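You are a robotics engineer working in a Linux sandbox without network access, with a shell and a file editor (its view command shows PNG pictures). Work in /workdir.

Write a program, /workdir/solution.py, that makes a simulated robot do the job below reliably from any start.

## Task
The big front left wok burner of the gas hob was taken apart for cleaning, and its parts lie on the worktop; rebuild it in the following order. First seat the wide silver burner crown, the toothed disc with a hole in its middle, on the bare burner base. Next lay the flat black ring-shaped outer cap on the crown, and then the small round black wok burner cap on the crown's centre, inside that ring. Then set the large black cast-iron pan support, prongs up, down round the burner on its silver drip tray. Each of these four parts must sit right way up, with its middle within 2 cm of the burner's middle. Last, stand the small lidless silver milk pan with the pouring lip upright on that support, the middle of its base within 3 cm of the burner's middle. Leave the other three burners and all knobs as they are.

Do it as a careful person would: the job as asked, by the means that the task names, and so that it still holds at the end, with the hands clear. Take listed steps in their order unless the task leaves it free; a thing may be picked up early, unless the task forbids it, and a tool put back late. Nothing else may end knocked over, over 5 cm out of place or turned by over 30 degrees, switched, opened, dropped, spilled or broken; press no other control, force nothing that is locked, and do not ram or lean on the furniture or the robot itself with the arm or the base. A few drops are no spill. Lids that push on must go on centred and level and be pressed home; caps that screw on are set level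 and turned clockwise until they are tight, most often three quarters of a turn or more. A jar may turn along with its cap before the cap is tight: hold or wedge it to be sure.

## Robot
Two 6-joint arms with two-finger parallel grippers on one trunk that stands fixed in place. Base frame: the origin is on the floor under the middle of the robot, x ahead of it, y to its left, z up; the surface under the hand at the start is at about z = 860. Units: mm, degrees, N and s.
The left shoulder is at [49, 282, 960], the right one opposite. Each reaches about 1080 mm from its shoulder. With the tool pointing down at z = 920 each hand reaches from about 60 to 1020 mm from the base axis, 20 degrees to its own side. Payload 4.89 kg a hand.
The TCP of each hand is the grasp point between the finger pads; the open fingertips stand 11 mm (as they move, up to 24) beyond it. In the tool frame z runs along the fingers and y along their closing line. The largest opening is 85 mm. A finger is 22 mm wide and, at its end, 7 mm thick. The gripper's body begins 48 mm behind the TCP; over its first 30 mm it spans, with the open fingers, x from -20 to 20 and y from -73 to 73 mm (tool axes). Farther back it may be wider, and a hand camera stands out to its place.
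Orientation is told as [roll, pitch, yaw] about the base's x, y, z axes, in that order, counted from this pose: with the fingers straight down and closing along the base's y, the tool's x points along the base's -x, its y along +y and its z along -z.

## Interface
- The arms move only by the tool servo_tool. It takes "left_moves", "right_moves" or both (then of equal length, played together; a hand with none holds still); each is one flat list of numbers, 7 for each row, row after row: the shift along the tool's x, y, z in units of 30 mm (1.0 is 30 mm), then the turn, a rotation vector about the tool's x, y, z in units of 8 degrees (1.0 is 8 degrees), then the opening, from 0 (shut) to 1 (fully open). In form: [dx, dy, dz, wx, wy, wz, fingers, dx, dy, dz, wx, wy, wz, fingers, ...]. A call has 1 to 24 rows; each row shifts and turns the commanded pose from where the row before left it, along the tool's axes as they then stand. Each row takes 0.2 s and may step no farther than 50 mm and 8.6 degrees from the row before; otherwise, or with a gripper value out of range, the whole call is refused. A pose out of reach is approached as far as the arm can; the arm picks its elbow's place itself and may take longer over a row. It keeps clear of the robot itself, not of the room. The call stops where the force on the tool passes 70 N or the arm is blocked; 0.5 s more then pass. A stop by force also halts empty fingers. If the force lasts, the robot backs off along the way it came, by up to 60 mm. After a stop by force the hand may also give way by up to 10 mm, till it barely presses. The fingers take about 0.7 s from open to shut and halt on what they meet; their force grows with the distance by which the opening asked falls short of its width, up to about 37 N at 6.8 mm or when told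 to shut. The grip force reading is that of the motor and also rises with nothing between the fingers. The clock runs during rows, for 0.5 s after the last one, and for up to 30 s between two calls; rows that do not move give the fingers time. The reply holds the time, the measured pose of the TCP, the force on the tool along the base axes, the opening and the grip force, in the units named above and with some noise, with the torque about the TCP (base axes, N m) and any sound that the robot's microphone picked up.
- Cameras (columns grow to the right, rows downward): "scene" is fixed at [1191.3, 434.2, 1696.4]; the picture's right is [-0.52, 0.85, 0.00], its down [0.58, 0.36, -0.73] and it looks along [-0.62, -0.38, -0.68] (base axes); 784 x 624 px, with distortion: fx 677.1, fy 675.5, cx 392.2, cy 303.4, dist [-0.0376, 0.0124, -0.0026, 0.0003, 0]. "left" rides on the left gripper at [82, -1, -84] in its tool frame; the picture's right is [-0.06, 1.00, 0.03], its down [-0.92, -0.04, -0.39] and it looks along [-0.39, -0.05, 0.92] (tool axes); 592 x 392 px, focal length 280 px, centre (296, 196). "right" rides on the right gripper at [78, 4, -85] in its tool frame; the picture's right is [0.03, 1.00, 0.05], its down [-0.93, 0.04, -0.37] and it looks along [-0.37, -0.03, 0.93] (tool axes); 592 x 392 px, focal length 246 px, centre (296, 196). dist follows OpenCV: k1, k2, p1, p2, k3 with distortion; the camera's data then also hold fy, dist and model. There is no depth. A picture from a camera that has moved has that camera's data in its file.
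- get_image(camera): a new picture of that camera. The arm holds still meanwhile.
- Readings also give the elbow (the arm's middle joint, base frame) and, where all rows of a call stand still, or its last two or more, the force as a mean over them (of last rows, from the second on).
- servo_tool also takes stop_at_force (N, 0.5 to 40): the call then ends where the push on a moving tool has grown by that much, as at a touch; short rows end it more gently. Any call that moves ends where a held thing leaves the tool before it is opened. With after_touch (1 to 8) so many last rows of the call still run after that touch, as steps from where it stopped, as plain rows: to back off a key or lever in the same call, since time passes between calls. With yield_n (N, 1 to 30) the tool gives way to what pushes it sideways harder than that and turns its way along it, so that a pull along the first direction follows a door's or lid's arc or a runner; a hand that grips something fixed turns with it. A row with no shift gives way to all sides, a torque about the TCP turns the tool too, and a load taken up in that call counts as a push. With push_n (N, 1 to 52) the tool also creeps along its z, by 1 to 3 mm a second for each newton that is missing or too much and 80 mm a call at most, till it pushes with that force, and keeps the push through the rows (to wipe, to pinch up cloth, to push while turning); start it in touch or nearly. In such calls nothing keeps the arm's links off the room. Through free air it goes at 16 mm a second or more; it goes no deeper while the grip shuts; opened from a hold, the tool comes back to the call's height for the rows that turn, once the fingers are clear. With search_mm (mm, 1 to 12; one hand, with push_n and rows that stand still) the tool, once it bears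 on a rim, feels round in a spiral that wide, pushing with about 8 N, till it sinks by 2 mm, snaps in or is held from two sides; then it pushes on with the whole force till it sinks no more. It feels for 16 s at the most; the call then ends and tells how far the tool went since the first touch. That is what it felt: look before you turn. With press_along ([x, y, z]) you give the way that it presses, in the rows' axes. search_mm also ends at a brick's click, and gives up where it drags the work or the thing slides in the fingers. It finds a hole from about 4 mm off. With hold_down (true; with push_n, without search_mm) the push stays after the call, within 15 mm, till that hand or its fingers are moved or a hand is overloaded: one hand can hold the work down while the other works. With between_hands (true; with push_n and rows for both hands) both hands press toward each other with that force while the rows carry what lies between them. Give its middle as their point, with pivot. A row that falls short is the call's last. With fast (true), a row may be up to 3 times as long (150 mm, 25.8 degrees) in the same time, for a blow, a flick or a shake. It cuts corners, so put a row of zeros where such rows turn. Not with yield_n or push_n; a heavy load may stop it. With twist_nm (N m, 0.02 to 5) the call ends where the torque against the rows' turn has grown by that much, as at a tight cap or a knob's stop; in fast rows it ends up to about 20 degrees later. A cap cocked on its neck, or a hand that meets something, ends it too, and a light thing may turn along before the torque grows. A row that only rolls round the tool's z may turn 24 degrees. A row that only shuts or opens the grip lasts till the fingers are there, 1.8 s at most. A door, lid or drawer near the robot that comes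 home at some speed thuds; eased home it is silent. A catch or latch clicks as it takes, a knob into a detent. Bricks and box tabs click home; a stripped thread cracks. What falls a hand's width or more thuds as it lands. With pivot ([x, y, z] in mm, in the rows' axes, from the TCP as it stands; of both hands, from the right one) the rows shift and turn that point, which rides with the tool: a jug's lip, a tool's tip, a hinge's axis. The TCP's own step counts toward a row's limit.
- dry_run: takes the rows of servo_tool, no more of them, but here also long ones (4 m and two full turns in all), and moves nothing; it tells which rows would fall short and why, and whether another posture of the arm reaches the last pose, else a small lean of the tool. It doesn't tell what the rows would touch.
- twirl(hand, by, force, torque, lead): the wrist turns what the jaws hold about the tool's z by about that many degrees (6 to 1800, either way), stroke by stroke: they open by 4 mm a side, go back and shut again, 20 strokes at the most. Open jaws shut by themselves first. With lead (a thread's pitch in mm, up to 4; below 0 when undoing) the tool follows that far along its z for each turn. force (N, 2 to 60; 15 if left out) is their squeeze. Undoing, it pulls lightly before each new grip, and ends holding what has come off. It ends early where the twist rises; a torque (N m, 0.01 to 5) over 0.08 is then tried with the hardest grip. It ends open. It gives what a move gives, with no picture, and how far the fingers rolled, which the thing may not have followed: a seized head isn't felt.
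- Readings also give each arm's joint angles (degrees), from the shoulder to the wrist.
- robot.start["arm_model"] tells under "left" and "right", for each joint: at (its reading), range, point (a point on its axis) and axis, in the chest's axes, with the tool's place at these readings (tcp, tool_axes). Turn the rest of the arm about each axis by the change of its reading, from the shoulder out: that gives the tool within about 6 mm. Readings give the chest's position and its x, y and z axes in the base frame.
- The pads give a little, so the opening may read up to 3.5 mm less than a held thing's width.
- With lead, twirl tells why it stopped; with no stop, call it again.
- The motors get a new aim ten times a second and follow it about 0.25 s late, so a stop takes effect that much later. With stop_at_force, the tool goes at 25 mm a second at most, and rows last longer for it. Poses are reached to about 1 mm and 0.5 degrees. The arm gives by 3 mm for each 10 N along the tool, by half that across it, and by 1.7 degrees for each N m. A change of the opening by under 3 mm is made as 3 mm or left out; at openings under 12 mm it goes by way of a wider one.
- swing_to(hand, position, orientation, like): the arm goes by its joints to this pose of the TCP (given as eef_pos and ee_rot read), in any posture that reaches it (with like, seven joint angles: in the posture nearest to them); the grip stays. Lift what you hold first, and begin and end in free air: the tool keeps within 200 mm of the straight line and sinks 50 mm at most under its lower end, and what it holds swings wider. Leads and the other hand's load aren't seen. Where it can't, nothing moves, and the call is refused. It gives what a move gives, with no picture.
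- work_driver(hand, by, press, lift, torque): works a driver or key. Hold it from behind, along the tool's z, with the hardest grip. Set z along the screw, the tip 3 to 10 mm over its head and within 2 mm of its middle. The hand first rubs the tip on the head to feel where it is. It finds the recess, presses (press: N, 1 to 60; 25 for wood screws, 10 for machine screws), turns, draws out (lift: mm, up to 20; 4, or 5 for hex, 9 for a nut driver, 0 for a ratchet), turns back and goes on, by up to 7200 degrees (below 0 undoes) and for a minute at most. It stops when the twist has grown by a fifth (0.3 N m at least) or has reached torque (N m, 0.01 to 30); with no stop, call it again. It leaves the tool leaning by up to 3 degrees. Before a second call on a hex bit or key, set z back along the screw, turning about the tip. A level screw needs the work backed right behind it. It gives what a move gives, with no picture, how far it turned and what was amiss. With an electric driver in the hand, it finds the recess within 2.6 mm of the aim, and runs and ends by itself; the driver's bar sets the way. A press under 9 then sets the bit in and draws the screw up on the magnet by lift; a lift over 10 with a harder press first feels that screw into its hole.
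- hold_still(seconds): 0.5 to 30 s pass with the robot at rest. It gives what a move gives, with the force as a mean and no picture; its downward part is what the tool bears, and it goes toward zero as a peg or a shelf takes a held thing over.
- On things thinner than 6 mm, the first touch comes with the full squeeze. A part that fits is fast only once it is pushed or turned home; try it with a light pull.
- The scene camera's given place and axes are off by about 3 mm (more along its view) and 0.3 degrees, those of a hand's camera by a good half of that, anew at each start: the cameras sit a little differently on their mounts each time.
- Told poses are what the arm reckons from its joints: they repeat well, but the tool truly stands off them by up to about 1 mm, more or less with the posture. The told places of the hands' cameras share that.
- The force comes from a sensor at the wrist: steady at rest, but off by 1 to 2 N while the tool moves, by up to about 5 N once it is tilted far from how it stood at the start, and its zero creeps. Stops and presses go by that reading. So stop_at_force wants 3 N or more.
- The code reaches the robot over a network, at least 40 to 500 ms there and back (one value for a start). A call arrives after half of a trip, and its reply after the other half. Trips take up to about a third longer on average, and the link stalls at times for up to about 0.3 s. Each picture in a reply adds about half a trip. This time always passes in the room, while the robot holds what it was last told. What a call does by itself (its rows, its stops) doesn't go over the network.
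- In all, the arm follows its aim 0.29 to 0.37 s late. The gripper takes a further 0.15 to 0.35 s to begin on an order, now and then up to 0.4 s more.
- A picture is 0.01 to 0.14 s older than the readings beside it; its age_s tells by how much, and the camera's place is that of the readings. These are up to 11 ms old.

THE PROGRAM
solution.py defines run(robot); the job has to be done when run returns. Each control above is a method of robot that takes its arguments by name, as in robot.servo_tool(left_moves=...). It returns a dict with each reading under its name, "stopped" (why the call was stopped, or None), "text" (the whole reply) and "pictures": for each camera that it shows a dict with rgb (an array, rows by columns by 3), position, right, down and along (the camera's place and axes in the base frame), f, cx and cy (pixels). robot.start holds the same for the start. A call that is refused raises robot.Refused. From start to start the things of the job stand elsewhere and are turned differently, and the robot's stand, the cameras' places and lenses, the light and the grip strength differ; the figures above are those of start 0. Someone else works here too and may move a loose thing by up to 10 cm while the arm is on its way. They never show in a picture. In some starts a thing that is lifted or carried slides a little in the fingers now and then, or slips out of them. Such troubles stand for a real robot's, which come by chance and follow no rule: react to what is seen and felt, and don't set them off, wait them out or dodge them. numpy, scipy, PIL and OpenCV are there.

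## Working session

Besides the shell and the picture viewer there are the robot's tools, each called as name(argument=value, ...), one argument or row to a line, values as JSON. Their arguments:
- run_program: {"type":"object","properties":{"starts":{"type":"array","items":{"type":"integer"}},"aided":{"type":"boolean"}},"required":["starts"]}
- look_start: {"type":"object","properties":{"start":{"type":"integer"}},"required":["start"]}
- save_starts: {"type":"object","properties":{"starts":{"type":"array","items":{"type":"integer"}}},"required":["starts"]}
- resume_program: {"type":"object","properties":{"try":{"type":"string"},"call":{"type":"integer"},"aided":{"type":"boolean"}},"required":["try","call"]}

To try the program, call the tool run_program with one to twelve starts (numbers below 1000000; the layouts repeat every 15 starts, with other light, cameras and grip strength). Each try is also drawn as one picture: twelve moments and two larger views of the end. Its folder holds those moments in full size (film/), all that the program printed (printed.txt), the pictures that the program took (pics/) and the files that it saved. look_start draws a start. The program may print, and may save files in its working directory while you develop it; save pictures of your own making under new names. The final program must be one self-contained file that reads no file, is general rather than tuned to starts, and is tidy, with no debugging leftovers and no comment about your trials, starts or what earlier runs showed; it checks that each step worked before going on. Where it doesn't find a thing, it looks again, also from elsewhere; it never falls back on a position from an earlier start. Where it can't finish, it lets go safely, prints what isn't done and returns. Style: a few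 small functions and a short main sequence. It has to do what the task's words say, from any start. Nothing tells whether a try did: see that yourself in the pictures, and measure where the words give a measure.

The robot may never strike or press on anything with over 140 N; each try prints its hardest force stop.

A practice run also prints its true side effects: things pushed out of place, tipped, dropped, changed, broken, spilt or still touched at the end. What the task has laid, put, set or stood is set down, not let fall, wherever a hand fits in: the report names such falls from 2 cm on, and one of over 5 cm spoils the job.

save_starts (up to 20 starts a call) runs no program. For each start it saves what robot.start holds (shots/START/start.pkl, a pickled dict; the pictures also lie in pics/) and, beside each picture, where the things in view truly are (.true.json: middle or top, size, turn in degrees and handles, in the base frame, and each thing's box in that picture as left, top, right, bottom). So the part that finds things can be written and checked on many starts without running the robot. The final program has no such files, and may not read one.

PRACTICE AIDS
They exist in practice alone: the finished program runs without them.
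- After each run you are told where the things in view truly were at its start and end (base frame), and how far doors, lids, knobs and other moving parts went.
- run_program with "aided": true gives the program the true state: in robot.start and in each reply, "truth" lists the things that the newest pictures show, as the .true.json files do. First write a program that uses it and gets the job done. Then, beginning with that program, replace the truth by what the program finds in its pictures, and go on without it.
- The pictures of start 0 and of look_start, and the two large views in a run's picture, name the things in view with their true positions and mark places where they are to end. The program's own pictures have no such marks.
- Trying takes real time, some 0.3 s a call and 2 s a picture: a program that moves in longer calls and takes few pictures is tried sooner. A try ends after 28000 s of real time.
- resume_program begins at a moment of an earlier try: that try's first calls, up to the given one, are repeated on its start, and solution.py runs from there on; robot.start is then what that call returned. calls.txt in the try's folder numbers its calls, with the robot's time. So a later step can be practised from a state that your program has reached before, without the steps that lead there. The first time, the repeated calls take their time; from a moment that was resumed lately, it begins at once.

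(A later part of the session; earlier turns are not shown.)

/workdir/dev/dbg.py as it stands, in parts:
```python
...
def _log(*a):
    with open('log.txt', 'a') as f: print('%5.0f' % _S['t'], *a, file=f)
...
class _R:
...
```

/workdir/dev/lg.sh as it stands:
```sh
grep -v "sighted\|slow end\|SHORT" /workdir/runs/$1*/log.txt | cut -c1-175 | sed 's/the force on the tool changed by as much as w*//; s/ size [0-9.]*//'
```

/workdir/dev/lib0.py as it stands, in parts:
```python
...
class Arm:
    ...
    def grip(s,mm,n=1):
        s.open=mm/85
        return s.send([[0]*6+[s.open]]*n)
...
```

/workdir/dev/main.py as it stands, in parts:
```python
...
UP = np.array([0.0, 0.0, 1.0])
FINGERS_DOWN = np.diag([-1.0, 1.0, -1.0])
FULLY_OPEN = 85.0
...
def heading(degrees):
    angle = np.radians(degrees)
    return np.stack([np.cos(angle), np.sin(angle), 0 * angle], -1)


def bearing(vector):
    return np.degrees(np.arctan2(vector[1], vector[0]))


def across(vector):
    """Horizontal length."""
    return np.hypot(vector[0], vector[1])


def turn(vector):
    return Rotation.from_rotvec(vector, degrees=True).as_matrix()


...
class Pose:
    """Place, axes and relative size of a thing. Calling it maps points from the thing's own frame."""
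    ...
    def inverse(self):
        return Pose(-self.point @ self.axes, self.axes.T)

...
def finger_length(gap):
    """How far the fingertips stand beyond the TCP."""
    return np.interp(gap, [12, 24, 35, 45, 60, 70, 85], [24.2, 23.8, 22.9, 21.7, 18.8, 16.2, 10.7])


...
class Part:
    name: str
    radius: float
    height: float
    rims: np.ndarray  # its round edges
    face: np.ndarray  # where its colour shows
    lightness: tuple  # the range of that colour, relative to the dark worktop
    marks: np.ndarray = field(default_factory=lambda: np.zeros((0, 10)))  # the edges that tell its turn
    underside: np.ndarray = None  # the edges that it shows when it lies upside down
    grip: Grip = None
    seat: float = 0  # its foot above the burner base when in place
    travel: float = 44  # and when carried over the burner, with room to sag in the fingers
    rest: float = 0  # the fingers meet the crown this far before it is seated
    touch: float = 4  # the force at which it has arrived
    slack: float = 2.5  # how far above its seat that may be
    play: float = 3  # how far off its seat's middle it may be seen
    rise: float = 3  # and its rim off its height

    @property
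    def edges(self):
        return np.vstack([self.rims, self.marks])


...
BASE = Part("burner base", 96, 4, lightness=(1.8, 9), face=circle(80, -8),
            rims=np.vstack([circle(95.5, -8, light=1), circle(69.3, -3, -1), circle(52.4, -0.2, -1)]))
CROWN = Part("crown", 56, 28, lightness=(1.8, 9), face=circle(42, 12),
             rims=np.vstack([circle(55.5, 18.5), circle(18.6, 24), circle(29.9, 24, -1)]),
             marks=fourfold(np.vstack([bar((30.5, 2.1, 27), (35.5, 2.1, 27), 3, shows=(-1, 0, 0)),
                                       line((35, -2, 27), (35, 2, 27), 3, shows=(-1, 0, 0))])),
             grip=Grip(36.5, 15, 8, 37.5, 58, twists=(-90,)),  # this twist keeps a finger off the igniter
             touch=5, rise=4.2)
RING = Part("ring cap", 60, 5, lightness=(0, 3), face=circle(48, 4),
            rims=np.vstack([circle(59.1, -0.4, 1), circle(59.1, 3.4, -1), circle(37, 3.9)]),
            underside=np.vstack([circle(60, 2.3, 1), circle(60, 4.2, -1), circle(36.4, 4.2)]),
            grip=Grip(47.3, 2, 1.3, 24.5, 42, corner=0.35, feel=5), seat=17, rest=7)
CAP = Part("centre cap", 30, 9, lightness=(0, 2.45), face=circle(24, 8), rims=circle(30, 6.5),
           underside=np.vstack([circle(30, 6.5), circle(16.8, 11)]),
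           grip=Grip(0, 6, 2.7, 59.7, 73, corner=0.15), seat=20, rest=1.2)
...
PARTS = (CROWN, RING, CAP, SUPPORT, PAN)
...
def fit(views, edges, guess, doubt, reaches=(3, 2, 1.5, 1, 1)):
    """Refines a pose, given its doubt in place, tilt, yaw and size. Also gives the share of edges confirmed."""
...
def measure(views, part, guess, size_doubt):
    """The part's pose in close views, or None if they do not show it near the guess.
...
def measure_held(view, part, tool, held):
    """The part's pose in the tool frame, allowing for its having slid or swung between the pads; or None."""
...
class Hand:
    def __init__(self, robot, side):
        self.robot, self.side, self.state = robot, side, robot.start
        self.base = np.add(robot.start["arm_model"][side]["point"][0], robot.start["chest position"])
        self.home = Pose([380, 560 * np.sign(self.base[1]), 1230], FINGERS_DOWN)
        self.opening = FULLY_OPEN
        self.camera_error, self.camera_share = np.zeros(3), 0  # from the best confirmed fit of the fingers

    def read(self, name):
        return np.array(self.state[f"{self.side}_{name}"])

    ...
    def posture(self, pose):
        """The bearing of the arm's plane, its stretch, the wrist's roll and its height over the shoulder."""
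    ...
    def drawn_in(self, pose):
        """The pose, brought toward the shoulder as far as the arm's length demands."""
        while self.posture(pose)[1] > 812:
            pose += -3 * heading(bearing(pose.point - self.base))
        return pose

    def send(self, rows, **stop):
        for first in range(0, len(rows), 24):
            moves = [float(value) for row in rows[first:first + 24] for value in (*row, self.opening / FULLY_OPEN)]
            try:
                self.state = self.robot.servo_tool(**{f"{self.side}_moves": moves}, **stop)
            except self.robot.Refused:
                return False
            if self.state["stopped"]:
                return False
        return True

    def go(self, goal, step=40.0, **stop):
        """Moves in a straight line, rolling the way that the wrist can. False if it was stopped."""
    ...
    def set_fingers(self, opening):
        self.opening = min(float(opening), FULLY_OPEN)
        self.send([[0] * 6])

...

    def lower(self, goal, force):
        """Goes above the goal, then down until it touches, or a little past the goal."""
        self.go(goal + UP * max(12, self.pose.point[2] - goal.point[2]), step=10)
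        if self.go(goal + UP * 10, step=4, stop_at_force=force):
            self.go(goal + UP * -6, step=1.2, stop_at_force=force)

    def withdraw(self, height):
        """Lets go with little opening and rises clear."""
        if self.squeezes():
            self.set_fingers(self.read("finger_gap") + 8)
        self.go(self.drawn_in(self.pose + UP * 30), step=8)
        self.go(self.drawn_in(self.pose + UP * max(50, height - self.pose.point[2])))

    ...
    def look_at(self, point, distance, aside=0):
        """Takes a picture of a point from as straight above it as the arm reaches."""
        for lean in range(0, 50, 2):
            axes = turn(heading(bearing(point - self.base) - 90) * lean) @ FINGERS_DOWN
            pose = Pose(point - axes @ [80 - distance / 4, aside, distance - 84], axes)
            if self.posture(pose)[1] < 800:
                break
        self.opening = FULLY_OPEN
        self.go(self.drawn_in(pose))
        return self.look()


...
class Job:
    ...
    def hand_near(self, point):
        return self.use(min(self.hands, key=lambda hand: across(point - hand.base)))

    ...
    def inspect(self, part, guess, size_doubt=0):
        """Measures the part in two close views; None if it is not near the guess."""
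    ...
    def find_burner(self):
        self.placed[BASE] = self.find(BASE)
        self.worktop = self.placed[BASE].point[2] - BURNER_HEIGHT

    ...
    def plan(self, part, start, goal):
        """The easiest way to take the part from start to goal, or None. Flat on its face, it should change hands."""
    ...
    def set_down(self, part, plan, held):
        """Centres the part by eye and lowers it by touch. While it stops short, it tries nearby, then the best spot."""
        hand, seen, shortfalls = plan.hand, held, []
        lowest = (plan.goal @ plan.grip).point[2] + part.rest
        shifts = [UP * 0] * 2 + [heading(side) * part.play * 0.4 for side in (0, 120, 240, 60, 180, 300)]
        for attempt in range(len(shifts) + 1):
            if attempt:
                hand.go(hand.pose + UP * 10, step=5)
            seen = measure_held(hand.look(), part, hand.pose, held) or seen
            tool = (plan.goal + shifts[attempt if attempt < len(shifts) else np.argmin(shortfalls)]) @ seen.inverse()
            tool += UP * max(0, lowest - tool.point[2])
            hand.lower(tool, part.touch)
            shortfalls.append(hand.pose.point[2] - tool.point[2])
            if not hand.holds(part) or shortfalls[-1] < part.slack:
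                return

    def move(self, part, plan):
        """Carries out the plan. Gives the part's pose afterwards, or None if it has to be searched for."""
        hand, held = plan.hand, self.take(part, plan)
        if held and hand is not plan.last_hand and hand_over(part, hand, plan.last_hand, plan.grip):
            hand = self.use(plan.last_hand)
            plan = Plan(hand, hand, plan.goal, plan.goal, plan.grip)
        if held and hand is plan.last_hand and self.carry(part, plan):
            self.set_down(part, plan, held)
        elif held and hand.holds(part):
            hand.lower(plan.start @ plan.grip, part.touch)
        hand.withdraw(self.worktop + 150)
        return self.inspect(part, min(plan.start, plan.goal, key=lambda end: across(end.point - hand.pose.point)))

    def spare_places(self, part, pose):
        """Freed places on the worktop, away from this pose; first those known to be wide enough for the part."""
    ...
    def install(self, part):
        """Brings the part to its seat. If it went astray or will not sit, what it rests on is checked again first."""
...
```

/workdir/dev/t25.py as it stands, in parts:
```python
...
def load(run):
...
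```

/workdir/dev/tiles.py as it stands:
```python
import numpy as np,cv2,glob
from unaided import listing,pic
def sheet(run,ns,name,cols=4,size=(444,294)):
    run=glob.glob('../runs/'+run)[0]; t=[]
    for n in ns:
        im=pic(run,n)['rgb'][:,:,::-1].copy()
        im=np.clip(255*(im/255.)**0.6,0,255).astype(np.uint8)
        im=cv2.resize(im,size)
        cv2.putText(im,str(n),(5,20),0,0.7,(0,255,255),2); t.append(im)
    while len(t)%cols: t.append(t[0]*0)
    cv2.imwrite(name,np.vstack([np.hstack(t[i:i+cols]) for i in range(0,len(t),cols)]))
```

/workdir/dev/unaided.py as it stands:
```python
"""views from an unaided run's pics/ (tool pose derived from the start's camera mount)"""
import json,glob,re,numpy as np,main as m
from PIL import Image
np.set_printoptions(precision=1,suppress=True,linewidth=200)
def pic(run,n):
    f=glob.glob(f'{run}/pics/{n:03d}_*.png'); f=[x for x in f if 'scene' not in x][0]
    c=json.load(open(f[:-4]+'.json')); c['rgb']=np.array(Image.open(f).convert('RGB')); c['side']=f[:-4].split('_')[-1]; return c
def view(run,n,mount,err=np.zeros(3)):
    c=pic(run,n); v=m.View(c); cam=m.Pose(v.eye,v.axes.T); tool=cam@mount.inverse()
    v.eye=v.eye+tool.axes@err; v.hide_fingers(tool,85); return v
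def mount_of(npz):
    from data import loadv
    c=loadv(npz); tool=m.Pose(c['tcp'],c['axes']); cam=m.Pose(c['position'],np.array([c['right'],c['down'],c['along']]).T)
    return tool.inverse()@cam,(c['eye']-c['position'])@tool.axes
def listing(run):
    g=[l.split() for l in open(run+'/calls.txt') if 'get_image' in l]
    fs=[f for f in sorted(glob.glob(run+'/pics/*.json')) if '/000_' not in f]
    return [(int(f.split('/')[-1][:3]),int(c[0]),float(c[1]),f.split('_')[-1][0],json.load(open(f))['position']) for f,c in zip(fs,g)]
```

View /tmp/a.png

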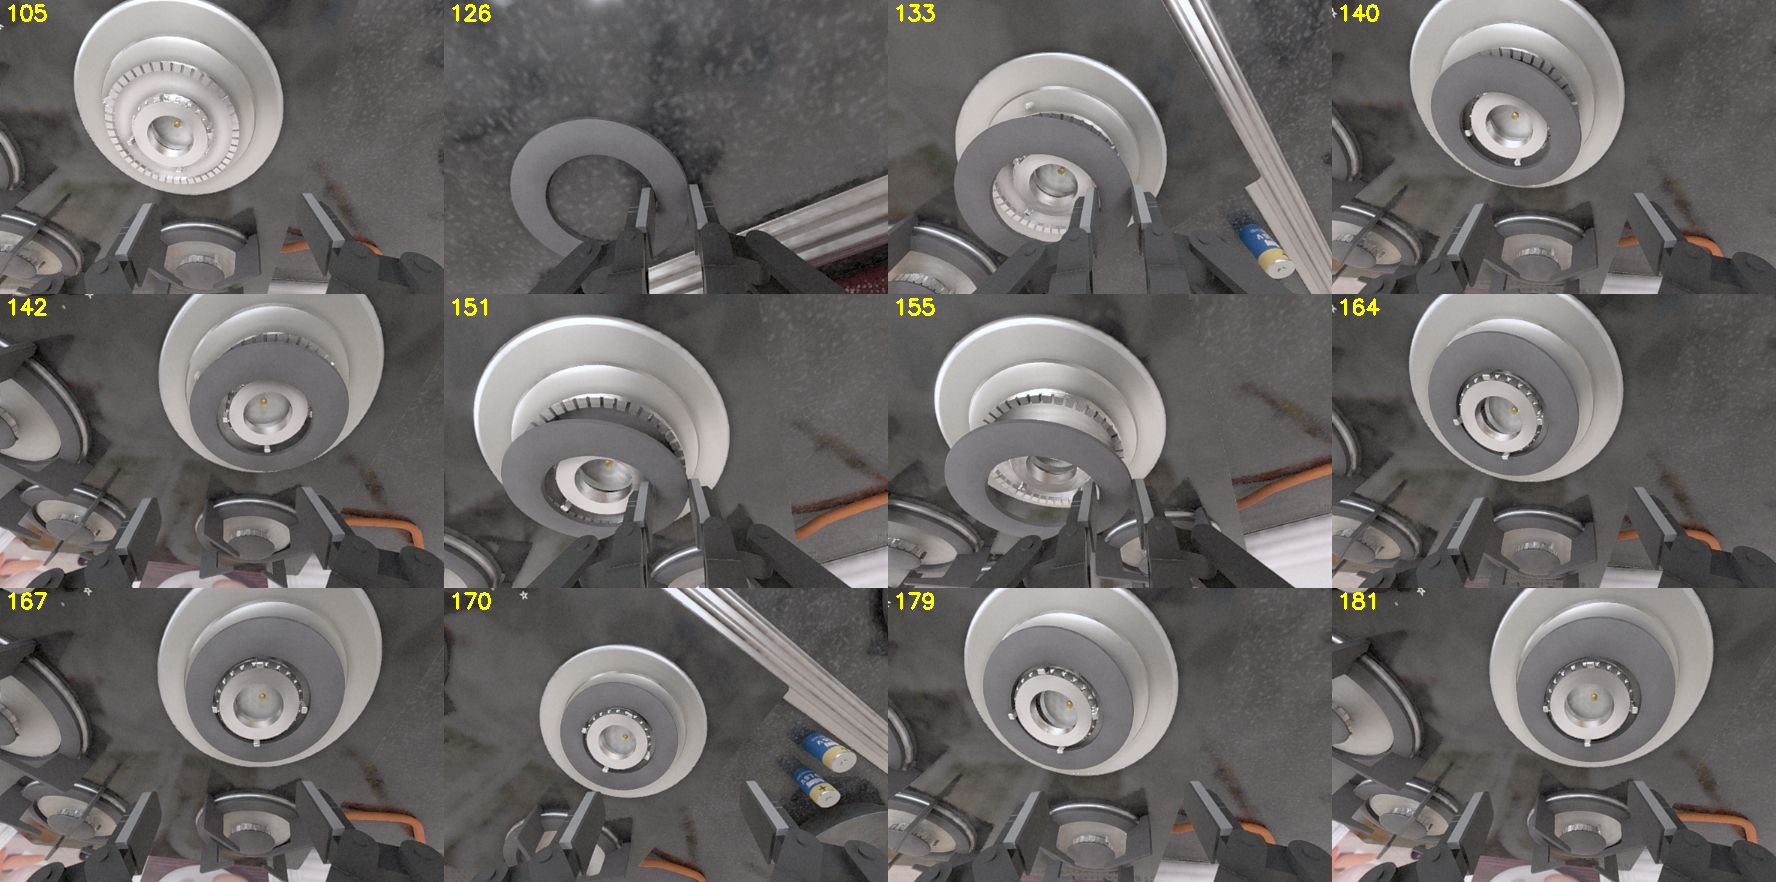

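```bash
cd /workdir/dev
python - <<'E'
from t25 import *
V,b=load('053_start60000'); print(b)
c=m.measure([V(105)[0],V(108)[0]],m.CROWN,m.Pose([876,67,930]),0); print('crown',c.point,round(c.tilt,1))
for a,b_ in ((140,142),(164,167),(179,181),(529,531)):
    vs=[V(a)[0],V(b_)[0]]; r=m.measure(vs,m.RING,m.Pose([876,67,947]),0); k,s=m.fit(vs,m.CROWN.edges,c,(4,2,3,0),(8,5,3,2,1))
    print(a,'ring',r.point,round(r.tilt,1),'crown',k.point,round(k.tilt,1),round(s,2))
for n in (133,151,155):
    v,tool=V(n,24); k,s=m.fit([v],m.CROWN.edges,c,(3,0.5,3,0),(6,4,3,2,1)); t,s2=m.fit([v],m.BASE.edges,m.Pose([876,67,930]),(3,0.5,0,0))
    lean=180-tool.tilt
    h=m.measure_held(v,m.RING,tool,m.RING.grip.tool(90,0 if n==133 else 15,1).inverse())
    print(n,'crown',k.point,round(s,2),'base',t.point,'tool',tool.point,'lean %.1f'%lean,'y heading %.0f'%m.bearing(tool.axes[:,1]),'held',h and (h.point,(tool@h).point,round((tool@h).tilt,1)))
E
python - <<'E'
import glob,re
out=[]
for f in sorted(glob.glob('/workdir/runs/0[2-5]*/log.txt')):
    part=None;taken=False
    for l in open(f):
        g=re.search(r'plan (.*?) \(.*lean (\d+).*goal \[\s*([\d.]+)',l)
        if g: part,lean,gx=g[1],int(g[2]),float(g[3]); taken=False
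        if 'take True' in l: taken=True
        if taken and part=='ring cap' and gx>800 and 'slow end' in l:
            e=re.findall(r'-?[\d.]+',l.split('aim')[1].split('F')[0]); out.append((lean,round(float(e[2])-6,1)))
for lean in sorted({o[0] for o in out}): print(lean,sorted(o[1] for o in out if o[0]==lean))
E
```

```text
(np.float32(0.9844631), array([-0.5,  0.4, -4. ]))
crown [876.7  66.7 931.2] 0.4
140 ring [882.   63.8 955. ] 9.1 crown [876.   67.5 931.4] 1.2 0.69
164 ring [872.   63.4 951.1] 3.9 crown [878.4  62.7 929.4] 9.7 0.28
179 ring [871.8  63.2 951.2] 4.1 crown [875.2  66.8 937.3] 3.9 0.25
529 ring [872.   62.1 951.5] 4.0 crown [874.8  65.8 937.9] 3.1 0.26
133 crown [876.1  66.5 932.4] 0.64 base [876.   67.3 931.8] tool [841.3  97.1 998.4] lean 0.0 y heading 140 held None
151 crown [876.5  67.8 931.3] 0.75 base [875.9  67.  931.5] tool [901.8 102.6 980.6] lean 7.9 y heading 65 held None
155 crown [876.3  68.  931.5] 0.55 base [875.9  67.  931.5] tool [ 899.2  108.3 1000. ] lean 14.9 y heading 60 held None
0 [-2.0, -1.5, -1.3, -1.1, -1.1, -1.1, -1.0, -0.9, -0.9, -0.8, -0.8, -0.6, -0.5, -0.5, -0.4, -0.3, -0.2, -0.1, -0.1, -0.1, 0.0, 0.0, 0.4, 3.1, 3.3, 3.5, 3.6, 3.8, 3.9, 3.9, 4.1, 4.3]
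5 [-0.5]
10 [-4.5, -2.3, 0.1]
```

```bash
cd /workdir/dev && python - <<'E'
s=open('main_v13.py').read()
def sub(a,b):
    global s
    assert s.count(a)==1,a
    s=s.replace(a,b)
sub('''    def lower(self, goal, force):
        """Goes above the goal, then down until it touches, or a little past the goal."""
        self.go(goal + UP * max(12, self.pose.point[2] - goal.point[2]), step=10)
        if self.go(goal + UP * 10, step=4, stop_at_force=force):
            self.go(goal + UP * -6, step=1.2, stop_at_force=force)
''','''    def lower(self, part, goal):
        """Goes above the goal, then down until it touches, but not so deep that a finger wedges beside the hub."""
        self.go(goal + UP * max(12, self.pose.point[2] - goal.point[2]), step=10)
        if self.go(goal + UP * 10, step=4, stop_at_force=part.touch):
            self.go(goal + UP * (part.rest - 6), step=1.2, stop_at_force=part.touch)
''')
sub("hand.lower(tool, part.touch)","hand.lower(part, tool)")
sub("hand.lower(plan.start @ plan.grip, part.touch)","hand.lower(part, plan.start @ plan.grip)")
sub("# the fingers meet the crown this far before it is seated","# the fingers meet the crown's hub this far before it is seated")
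sub('''    def send(self, rows, **stop):
''','''    def above(self, point, offset):
        """The most upright pose within reach that has the point at this place in the tool frame."""
        for lean in range(0, 50, 2):
            axes = turn(heading(bearing(point - self.base) - 90) * lean) @ FINGERS_DOWN
            pose = Pose(point - axes @ offset, axes)
            if self.posture(pose)[1] < 800:
                break
        return self.drawn_in(pose)

    def send(self, rows, **stop):
''')
sub('''        for lean in range(0, 50, 2):
            axes = turn(heading(bearing(point - self.base) - 90) * lean) @ FINGERS_DOWN
            pose = Pose(point - axes @ [80 - distance / 4, aside, distance - 84], axes)
            if self.posture(pose)[1] < 800:
                break
        self.opening = FULLY_OPEN
        self.go(self.drawn_in(pose))
''','''        self.opening = FULLY_OPEN
        self.go(self.above(point, [80 - distance / 4, aside, distance - 84]))
''')
sub('''    def move(self, part, plan):
''','''    def centre_crown(self, ring):
        """Slides the crown back onto its seat by its hole, for a ring that has sunk onto it cannot be gripped."""
        seat = self.seat(CROWN).point
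        hand, off = self.hand_near(seat), (ring.point - seat) * [1, 1, 0]
        centred = hand.above(seat + UP * 22, [0, 0, finger_length(0) - 4])
        hand.set_fingers(0)
        if hand.go(hand.drawn_in(centred + off + UP * 25)) and hand.go(centred + off, step=2, stop_at_force=4):
            hand.set_fingers(12)
            hand.go(centred + heading(bearing(off)) * -3, step=0.6, stop_at_force=10)
            hand.set_fingers(0)
            self.placed[CROWN].point[:2] = seat[:2]
        hand.withdraw(self.worktop + 150)

    def move(self, part, plan):
''')
sub('''        hand.withdraw(self.worktop + 150)
        return self.inspect(part, min(''','''        hand.withdraw(self.worktop + 150)
        if part is RING and not held and across(plan.start.point - self.seat(RING).point) < 20:
            self.centre_crown(plan.start)
        return self.inspect(part, min(''')
open('main.py','w').write(s)
E
awk 'length>120' main.py; python -c "import main"; ls -t *.py | head -20; grep -l "placed\[BASE\]" t_*.py; grep -n "get_image" ../runs/053_start60000/calls.txt | sed -n 40,46p; python - <<'E'
from unaided import *
print([(n,c) for n,c,*_ in listing('../runs/053_start60000') if 130<n<185])
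E
```

```text
main.py
tiles.py
main_v13.py
t25.py
main_v12.py
t24.py
t23.py
t22.py
replay.py
t21.py
main_v11.py
r2000.py
t20.py
t19.py
t18.py
sheet.py
seq.py
main_v10.py
main_v9.py
unaided.py
t_drop.py
t_ring.py
126:126 252.8 s get_image
134:134 268.2 s get_image
136:136 270.1 s get_image
139:139 275.7 s get_image
147:147 290.5 s get_image
149:149 292.5 s get_image
152:152 298.7 s get_image
[(133, 106), (140, 112), (142, 114), (145, 117), (151, 122), (155, 126), (164, 134), (167, 136), (170, 139), (179, 147), (181, 149), (184, 152)]
```

```bash
cd /workdir/dev && cat > t_nudge.py <<'E'


def run(robot):
    job = Job(_R(robot))
    if robot.start['time_s'] > 1:
        job.placed = {BASE: Pose([876, 67.2, 931.3]), CROWN: Pose([876.7, 66.7, 931.2], turn(UP * 182)), RING: Pose([876, 64, 951])}
        job.worktop = 861.3
        job.origins = {CROWN: Pose([490, 40, 861]), RING: Pose([581, -158, 861])}
        job.sighted = {p: [] for p in PARTS}
        job.moves_left = 5
        try:
            job.install(RING)
            job.placed[CAP] = Pose([418, -177, 861]); job.install(CAP)
        except Unfinished as e: print(e)
        return
    job.find_burner(); job.install(CROWN); job.install(RING)
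    for side in (20, 110, 200, 290):
        seat = job.seat(CROWN).point; hand = job.hand_near(seat)
        c = hand.above(seat + UP * 20, [0, 0, 20]); hand.set_fingers(0)
        hand.go(hand.drawn_in(c + UP * 25)); hand.go(c, step=2, stop_at_force=4); hand.set_fingers(12)
        hand.go(c + heading(side) * 9, step=3); hand.set_fingers(0); hand.withdraw(job.worktop + 150)
        _log('======== pushed', side); job.moves_left = 4
        try: job.install(RING)
        except Unfinished as e: print(side, e); return
        print(side, 'moves', 4 - job.moves_left)
E
cat main.py dbg.py t_nudge.py > ../solution.py; cd ..; python -c "import solution"
```

```text
(no output)
```

resume_program(
  try="053_start60000",
  call=149,
  aided=true,
)

```text
start 60000: the program ran to its end; ended at 399 s after 55 calls; force stops 0; side effects: none; picture: runs/055_start60000/film.png
truly, at the start (base frame, mm): wok burner crown middle [454.0, 104.0, 874.0], turned 91.0 degrees; wok burner base top [876.0, 67.0, 930.0], turned -96.0 degrees; ring-shaped outer burner cap middle [581.0, -158.0, 862.0], turned 73.0 degrees; wok burner head top [454.0, 104.0, 880.0], turned 91.0 degrees; wok burner cap middle [418.0, -177.0, 864.0], turned 114.0 degrees; large pan support middle [540.0, 337.0, 888.0], turned -118.0 degrees; wok burner drip tray top [876.0, 67.0, 918.0], turned -96.0 degrees; milk pan middle [462.0, -460.0, 909.0], turned -84.0 degrees; wok burner top [540.0, 337.0, 915.0], turned -117.0 degrees; back right burner knob middle [756.0, -206.0, 939.0], turned to 0.0 degrees (shut 0.0, open 180.0); small burner knob middle [750.0, -267.0, 939.0], turned to 0.0 degrees (shut 0.0, open 180.0); back right burner knob top middle [756.0, -206.0, 926.0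], slid to -0.0 (shut 0.0, open 3.0); small burner knob top middle [750.0, -267.0, 926.0], slid to -0.0 (shut 0.0, open 3.0); back left burner knob middle [763.0, -146.0, 939.0], turned to 0.0 degrees (shut 0.0, open 180.0); back left burner knob top middle [763.0, -146.0, 926.0], slid to -0.0 (shut 0.0, open 3.0); wok burner knob middle [769.0, -85.0, 939.0], turned to 0.0 degrees (shut 0.0, open 180.0)
truly, at the end (base frame, mm): wok burner crown middle [875.0, 68.0, 944.0], turned 171.0 degrees; wok burner base top [876.0, 67.0, 930.0], turned -96.0 degrees; ring-shaped outer burner cap middle [874.0, 69.0, 950.0], turned 145.0 degrees; wok burner head top [875.0, 68.0, 950.0], turned 171.0 degrees; wok burner cap middle [875.0, 69.0, 954.0], turned 115.0 degrees; large pan support middle [540.0, 337.0, 888.0], turned -118.0 degrees; wok burner drip tray top [876.0, 67.0, 918.0], turned -96.0 degrees; milk pan middle [462.0, -460.0, 909.0], turned -84.0 degrees; wok burner top [540.0, 337.0, 915.0], turned -117.0 degrees; battery drawer middle [791.0, 88.0, 876.0], slid to 0.0 (shut 0.0, open 82.0); wok burner knob middle [769.0, -85.0, 939.0], turned to 0.0 degrees (shut 0.0, open 180.0); wok burner knob top middle [769.0, -85.0, 926.0], slid to -0.0 (shut 0.0, open 3.0); gas hob middle [984.0, -108.0, 899.0], turned -96.0 degrees; burner cap middle [1114.0, 56.0, 943.0], turned -96.0 degrees; pan support middle [1114.0, 56.0, 944.0], turned -99.0 degrees; burner crown middle [1114.0, 56.0, 936.0], turned -96.0 degrees
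truly, parts that move: back right burner knob turns from 0 (shut) to 180 (open) degrees: 0 at the start, 0 to 0 on the way, 0 at the end; small burner knob turns from 0 (shut) to 180 (open) degrees: 0 at the start, 0 to 0 on the way, 0 at the end; back right burner knob top slides from 0 (shut) to 3 (open) mm: -0 at the start, -0 to -0 on the way, -0 at the end; small burner knob top slides from 0 (shut) to 3 (open) mm: -0 at the start, -0 to -0 on the way, -0 at the end; back left burner knob turns from 0 (shut) to 180 (open) degrees: 0 at the start, 0 to 0 on the way, 0 at the end; back left burner knob top slides from 0 (shut) to 3 (open) mm: -0 at the start, -0 to -0 on the way, -0 at the end; wok burner knob turns from 0 (shut) to 180 (open) degrees: 0 at the start, 0 to 0 on the way, 0 at the end; wok burner knob top slides from 0 (shut) to 3 (open) mm: -0 at the start, -0 to -0 on the way, -0 at the end
```

```bash
cd /workdir/dev && d=$(ls -t ../runs | head -1); echo $d; sh lg.sh $d | cut -c1-150 | head -50
```

```text
055_start60000
  296  measure v1 ring cap [871.7  63.  951.4] tilt 3.7 yaw -0 sh 0.80 | TRUE [872.   63.  950.9] tilt 4 yaw 148.0
  296 NOT SEATED ring cap [-4.7 -4.7  3.2] tilt 3.7
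  296  plan ring cap ('left', 'sides -135 -140 lean 5 twist 90') goal [876.4  67.7 948.2]
  302    pre v3 [-0.4  0.2  0.7] 0.92
  309      stop row 6 (left hand):  [837.   29.3 978.1] F [ 0.  -0.1  1.5] gap 42.0
  311    take False gap 42.0 N 0.0 off [-0.4  1.   6.3]
  337  measure v4 ring cap [874.   68.8 948.4] tilt 0.6 yaw -140 sh 0.79 | TRUE [874.   69.  947.9] tilt 0 yaw 145.0
  337 SEATED ring cap [-1.5  0.9  0.2] tilt 0.6
  349  measure v6 centre cap [ 416.8 -178.   860.5] tilt 0.3 yaw -0 sh 0.98 | TRUE [ 418.  -177.   859.5] tilt 0 yaw 114.0
  349  plan centre cap ('left', 'sides -135 -130 lean 5 twist 90') goal [875.5  67.9 951.2]
  360    pre v8 [1.1 0.9 1. ] 0.97
  370    held v9 [ 417.8 -177.3  861.6] tilt 0.5 yaw -135 slid [-0.4 -0.2 -0.7] [ 0.1 -0.  -0. ] sh 0.95 0.94 0.90 0.95 | TRUE [ 418.  -177.   860.5] 
  370    take True gap 60.0 N 72.4 off [0.9 1.2 0.4]
  382    held v10 [876.5  68.  976.1] tilt 0.2 yaw -130 slid [-0.6 -0.2  0.4] [ 0.  -0.1 -0. ] sh 0.83 0.75 0.86 0.74 | TRUE [876.   68.  974.5] tilt 
  389      stop row 12 (left hand):  [874.2  69.4 974.7] F [ 0.1 -0.1  1.5] gap 59.7
  398  measure v11 centre cap [875.   68.6 951.6] tilt 0.4 yaw -130 sh 0.78 | TRUE [875.   69.  949.5] tilt 0 yaw 115.0
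  398  measure v11 ring cap [873.9  68.7 948.3] tilt 0.7 yaw -140 sh 0.80 | TRUE [874.   69.  947.9] tilt 0 yaw 145.0
  398 SEATED centre cap [-0.4  0.7  0.4] tilt 0.4
```

run_program(
  starts=[45012,45003],
  aided=true,
)

```text
start 45012: the program ran to its end; ended at 243 s after 127 calls; force stops 0; side effects: none; picture: runs/056_start45012/film.png
truly, at the start (base frame, mm): wok burner crown middle [536.0, 142.0, 871.0], turned 0.0 degrees; wok burner base top [935.0, 165.0, 926.0], turned -93.0 degrees; ring-shaped outer burner cap middle [638.0, -19.0, 858.0], turned -87.0 degrees; wok burner head top [536.0, 142.0, 876.0], turned 0.0 degrees; wok burner cap middle [553.0, -152.0, 861.0], turned 62.0 degrees; large pan support middle [599.0, 350.0, 884.0], turned 161.0 degrees; wok burner drip tray top [935.0, 165.0, 914.0], turned -93.0 degrees; milk pan middle [552.0, -410.0, 906.0], turned -85.0 degrees; wok burner top [599.0, 350.0, 912.0], turned 162.0 degrees; battery middle [835.0, 465.0, 887.0], turned -36.0 degrees
truly, at the end (base frame, mm): wok burner crown middle [935.0, 164.0, 941.0], turned 28.0 degrees; wok burner base top [935.0, 165.0, 926.0], turned -93.0 degrees; ring-shaped outer burner cap middle [936.0, 164.0, 946.0], turned -159.0 degrees; wok burner head top [935.0, 164.0, 946.0], turned 28.0 degrees; wok burner cap middle [553.0, -152.0, 861.0], turned 62.0 degrees; large pan support middle [599.0, 350.0, 884.0], turned 161.0 degrees; wok burner drip tray top [935.0, 165.0, 914.0], turned -93.0 degrees; milk pan middle [552.0, -410.0, 906.0], turned -85.0 degrees; wok burner top [599.0, 350.0, 912.0], turned 162.0 degrees; wok burner knob middle [838.0, 7.0, 935.0], turned to 0.0 degrees (shut 0.0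, open 180.0); wok burner knob top middle [838.0, 7.0, 922.0], slid to -0.0 (shut 0.0, open 3.0); gas hob middle [1054.0, -2.0, 895.0], turned -93.0 degrees; back left burner knob middle [835.0, -53.0, 935.0], turned to -0.0 degrees (shut 0.0, open 180.0); burner cap middle [1174.0, 169.0, 939.0], turned -93.0 degrees; pan support middle [1174.0, 169.0, 940.0], turned -96.0 degrees; burner crown middle [1174.0, 169.0, 933.0], turned -93.0 degrees
truly, parts that move: small burner knob turns from 0 (shut) to 180 (open) degrees: 0 at the start, 0 to 0 on the way, 0 at the end; back right burner knob turns from 0 (shut) to 180 (open) degrees: 0 at the start, 0 to 0 on the way, 0 at the end; small burner knob top slides from 0 (shut) to 3 (open) mm: -0 at the start, -0 to -0 on the way, -0 at the end; back right burner knob top slides from 0 (shut) to 3 (open) mm: -0 at the start, -0 to -0 on the way, -0 at the end; back left burner knob turns from 0 (shut) to 180 (open) degrees: 0 at the start, 0 to 0 on the way, -0 at the end; back left burner knob top slides from 0 (shut) to 3 (open) mm: -0 at the start, -0 to -0 on the way, -0 at the end; wok burner knob turns from 0 (shut) to 180 (open) degrees: 0 at the start, 0 to 0 on the way, 0 at the end; battery drawer slides from 0 (shut) to 82 (open) mm: 0 at the start, 0 to 0 on the way, 0 at the end
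20 moves 0
110 moves 0
200 moves 0
290 moves 0

start 45003: the program ran to its end; ended at 292 s after 183 calls; force stops 0; side effects: none; picture: runs/056_start45003/film.png
truly, at the start (base frame, mm): wok burner crown middle [591.0, 361.0, 871.0], turned -157.0 degrees; wok burner base top [853.0, 287.0, 927.0], turned -83.0 degrees; ring-shaped outer burner cap middle [621.0, 49.0, 859.0], turned -152.0 degrees; wok burner head top [591.0, 361.0, 877.0], turned -157.0 degrees; wok burner cap middle [439.0, 66.0, 861.0], turned 54.0 degrees; large pan support middle [512.0, 537.0, 885.0], turned 99.0 degrees; wok burner drip tray top [853.0, 287.0, 915.0], turned -83.0 degrees; milk pan middle [565.0, -426.0, 906.0], turned -70.0 degrees; wok burner top [512.0, 537.0, 912.0], turned 100.0 degrees; battery middle [734.0, 469.0, 888.0], turned -112.0 degrees; battery middle [775.0, 580.0, 888.0], turned -88.0 degrees; back left burner knob middle [789.0, 55.0, 936.0], turned to 0.0 degrees (shut 0.0, open 180.0); back right burner knob middle [796.0, -6.0, 936.0], turned to 0.0 degrees (shut 0.0, open 180.0); wok burner knob middle [782.0, 115.0, 936.0], turned to 0.0 degrees (shut 0.0, open 180.0); sponge middle [410.0, 793.0, 873.0]; back left burner knob top middle [789.0, 55.0, 923.0], slid to -0.0 (shut 0.0, open 3.0)
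truly, at the end (base frame, mm): wok burner crown middle [854.0, 286.0, 941.0], turned -154.0 degrees; wok burner base top [853.0, 287.0, 927.0], turned -83.0 degrees; ring-shaped outer burner cap middle [854.0, 286.0, 946.0], turned -150.0 degrees; wok burner head top [854.0, 286.0, 947.0], turned -154.0 degrees; wok burner cap middle [439.0, 66.0, 861.0], turned 54.0 degrees; large pan support middle [512.0, 537.0, 885.0], turned 99.0 degrees; wok burner drip tray top [853.0, 287.0, 915.0], turned -83.0 degrees; milk pan middle [565.0, -426.0, 906.0], turned -70.0 degrees; wok burner top [512.0, 537.0, 912.0], turned 100.0 degrees; wok burner knob middle [782.0, 115.0, 936.0], turned to 0.0 degrees (shut 0.0, open 180.0); wok burner knob top middle [782.0, 115.0, 923.0], slid to -0.0 (shut 0.0, open 3.0); gas hob middle [997.0, 140.0, 896.0], turned -83.0 degrees; burner cap middle [1088.0, 329.0, 940.0], turned -83.0 degrees; pan support middle [1088.0, 329.0, 941.0], turned -87.0 degrees; burner crown middle [1088.0, 329.0, 933.0], turned -83.0 degrees; back left burner knob middle [789.0, 55.0, 936.0], turned to 0.0 degrees (shut 0.0, open 180.0)
truly, parts that move: back left burner knob turns from 0 (shut) to 180 (open) degrees: 0 at the start, 0 to 0 on the way, 0 at the end; back right burner knob turns from 0 (shut) to 180 (open) degrees: 0 at the start, 0 to 0 on the way, 0 at the end; wok burner knob turns from 0 (shut) to 180 (open) degrees: 0 at the start, 0 to 0 on the way, 0 at the end; back left burner knob top slides from 0 (shut) to 3 (open) mm: -0 at the start, -0 to -0 on the way, -0 at the end; back right burner knob top slides from 0 (shut) to 3 (open) mm: -0 at the start, -0 to -0 on the way, -0 at the end; wok burner knob top slides from 0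 (shut) to 3 (open) mm: -0 at the start, -0 to -0 on the way, -0 at the end; small burner knob turns from 0 (shut) to 180 (open) degrees: 0 at the start, 0 to 0 on the way, 0 at the end; small burner knob top slides from 0 (shut) to 3 (open) mm: -0 at the start, -0 to -0 on the way, -0 at the end
20 moves 1
110 moves 0
200 moves 0
290 moves 0
```

```bash
cd /workdir/dev && cp main.py ../solution.py; for d in $(ls -t ../runs | head -2); do echo $d; sh lg.sh $d | sed -n '/plan ring/,$p' | grep -v "pre v\|held v" | cut -c1-135 | head -48; done
```

```text
056_start45003
   87  plan ring cap ('left', 'sides 75 90 lean 0 twist -90') goal [854.2 287.4 942.2]
   98      stop row 9 (left hand):  [633.1  95.2 882.3] F [-0.1  0.3  1.2] gap 42.0
  100    take False gap 42.0 N 0.0 off [-0.4 -0.3  3.2]
  106  measure v20 ring cap None sh 0.28 | TRUE [583.  108.  856.9] tilt 0 yaw -152.0
  138  measure v29 ring cap [583.8 108.7 855.7] tilt 0.8 yaw -0 sh 0.97 | TRUE [583.  108.  856.9] tilt 0 yaw -152.0
  143  measure v31 crown [854.  286.6 926.3] tilt 0.9 yaw 135 sh 0.64 | TRUE [854.  287.  926.8] tilt 0 yaw -141.0
  143 SEATED crown [ 0.5 -0.7  1.3] tilt 0.9
  143  plan ring cap ('left', 'sides -105 -90 lean 0 twist 90') goal [854.  286.6 943.4]
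  161      stop row 11 (left hand):  [570.8  62.  878.5] F [-0.1 -0.3  1.3] gap 42.5
  163    take True gap 23.5 N 81.3 off [-0.7 -1.1 -0.1]
  186  measure v36 ring cap [855.3 287.4 943. ] tilt 0.7 yaw -90 sh 0.90 | TRUE [855.  288.  943.9] tilt 0 yaw -139.0
  186 SEATED ring cap [ 1.4  0.4 -0.4] tilt 0.7
  201 ======== pushed 20
  204  measure v38 ring cap [856.8 287.5 945.2] tilt 2.4 yaw -90 sh 0.87 | TRUE [857.  288.  946.9] tilt 3 yaw -142.0
  204 NOT SEATED ring cap [1.4 0.6 1.9] tilt 2.4
  204  plan ring cap ('left', 'sides 90 90 lean 0 twist -90') goal [855.4 287.  943.4]
  215      stop row 6 (left hand):  [856.9 336.  973.8] F [-0.1  0.2  2.2] gap 42.0
  216    take False gap 42.0 N 0.1 off [-0.9  1.2  5.2]
  238  measure v41 ring cap [854.6 288.2 942.8] tilt 0.8 yaw 90 sh 0.86 | TRUE [854.  288.  943.9] tilt 0 yaw -142.0
  238 SEATED ring cap [ 1.8  0.5 -0.6] tilt 0.8
  253 ======== pushed 110
  256  measure v43 ring cap [853.5 288.1 943. ] tilt 0.5 yaw 90 sh 0.90 | TRUE [853.  288.  943.9] tilt 0 yaw -142.0
  256 SEATED ring cap [ 1.5  0.7 -0.4] tilt 0.5
  271 ======== pushed 200
  274  measure v45 ring cap [852.5 285.7 943. ] tilt 1.1 yaw 90 sh 0.82 | TRUE [852.  286.  943.9] tilt 0 yaw -151.0
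  274 SEATED ring cap [ 0.4  0.1 -0.4] tilt 1.1
  289 ======== pushed 290
  291  measure v47 ring cap [854.2 285.4 943.1] tilt 0.6 yaw 90 sh 0.85 | TRUE [854.  286.  943.9] tilt 0 yaw -150.0
  291 SEATED ring cap [ 0.5 -0.4 -0.3] tilt 0.6
056_start45012
  106  plan ring cap ('left', 'sides -120 170 lean 0 twist 90') goal [934.7 166.2 942.8]
  127      stop row 13 (left hand):  [613.9 -61.  878.3] F [0.2 0.  0.5] gap 42.4
  130    take True gap 25.5 N 96.9 off [-0.2 -0.5 -0.2]
  160  measure v22 ring cap [935.  165.6 943.2] tilt 0.6 yaw 170 sh 0.77 | TRUE [935.  165.  943.9] tilt 0 yaw -152.0
  160 SEATED ring cap [-0.1 -0.6  0.5] tilt 0.6
  177 ======== pushed 20
  180  measure v24 ring cap [936.1 165.2 943.1] tilt 0.5 yaw 170 sh 0.83 | TRUE [936.  165.  943.9] tilt 0 yaw -158.0
  180 SEATED ring cap [-0.  -0.7  0.4] tilt 0.5
  197 ======== pushed 110
  200  measure v26 ring cap [934.5 166.3 943.1] tilt 0.4 yaw 170 sh 0.85 | TRUE [935.  166.  943.9] tilt 0 yaw -157.0
  200 SEATED ring cap [-0.1 -0.2  0.3] tilt 0.4
  218 ======== pushed 200
  222  measure v28 ring cap [934.1 165.2 943.3] tilt 0.5 yaw 170 sh 0.83 | TRUE [934.  165.  943.9] tilt 0 yaw -158.0
  222 SEATED ring cap [ 0.3 -0.1  0.5] tilt 0.5
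  239 ======== pushed 290
  242  measure v30 ring cap [935.8 164.  943.2] tilt 0.5 yaw 170 sh 0.86 | TRUE [936.  164.  943.9] tilt 0 yaw -159.0
  242 SEATED ring cap [ 0.3 -0.1  0.4] tilt 0.5
```

```bash
cd /workdir && cp dev/main.py dev/main_v14.py && cp dev/main.py solution.py && cmp solution.py dev/main_v14.py && grep -c "_log\|truth" solution.py
```

```text
0
```

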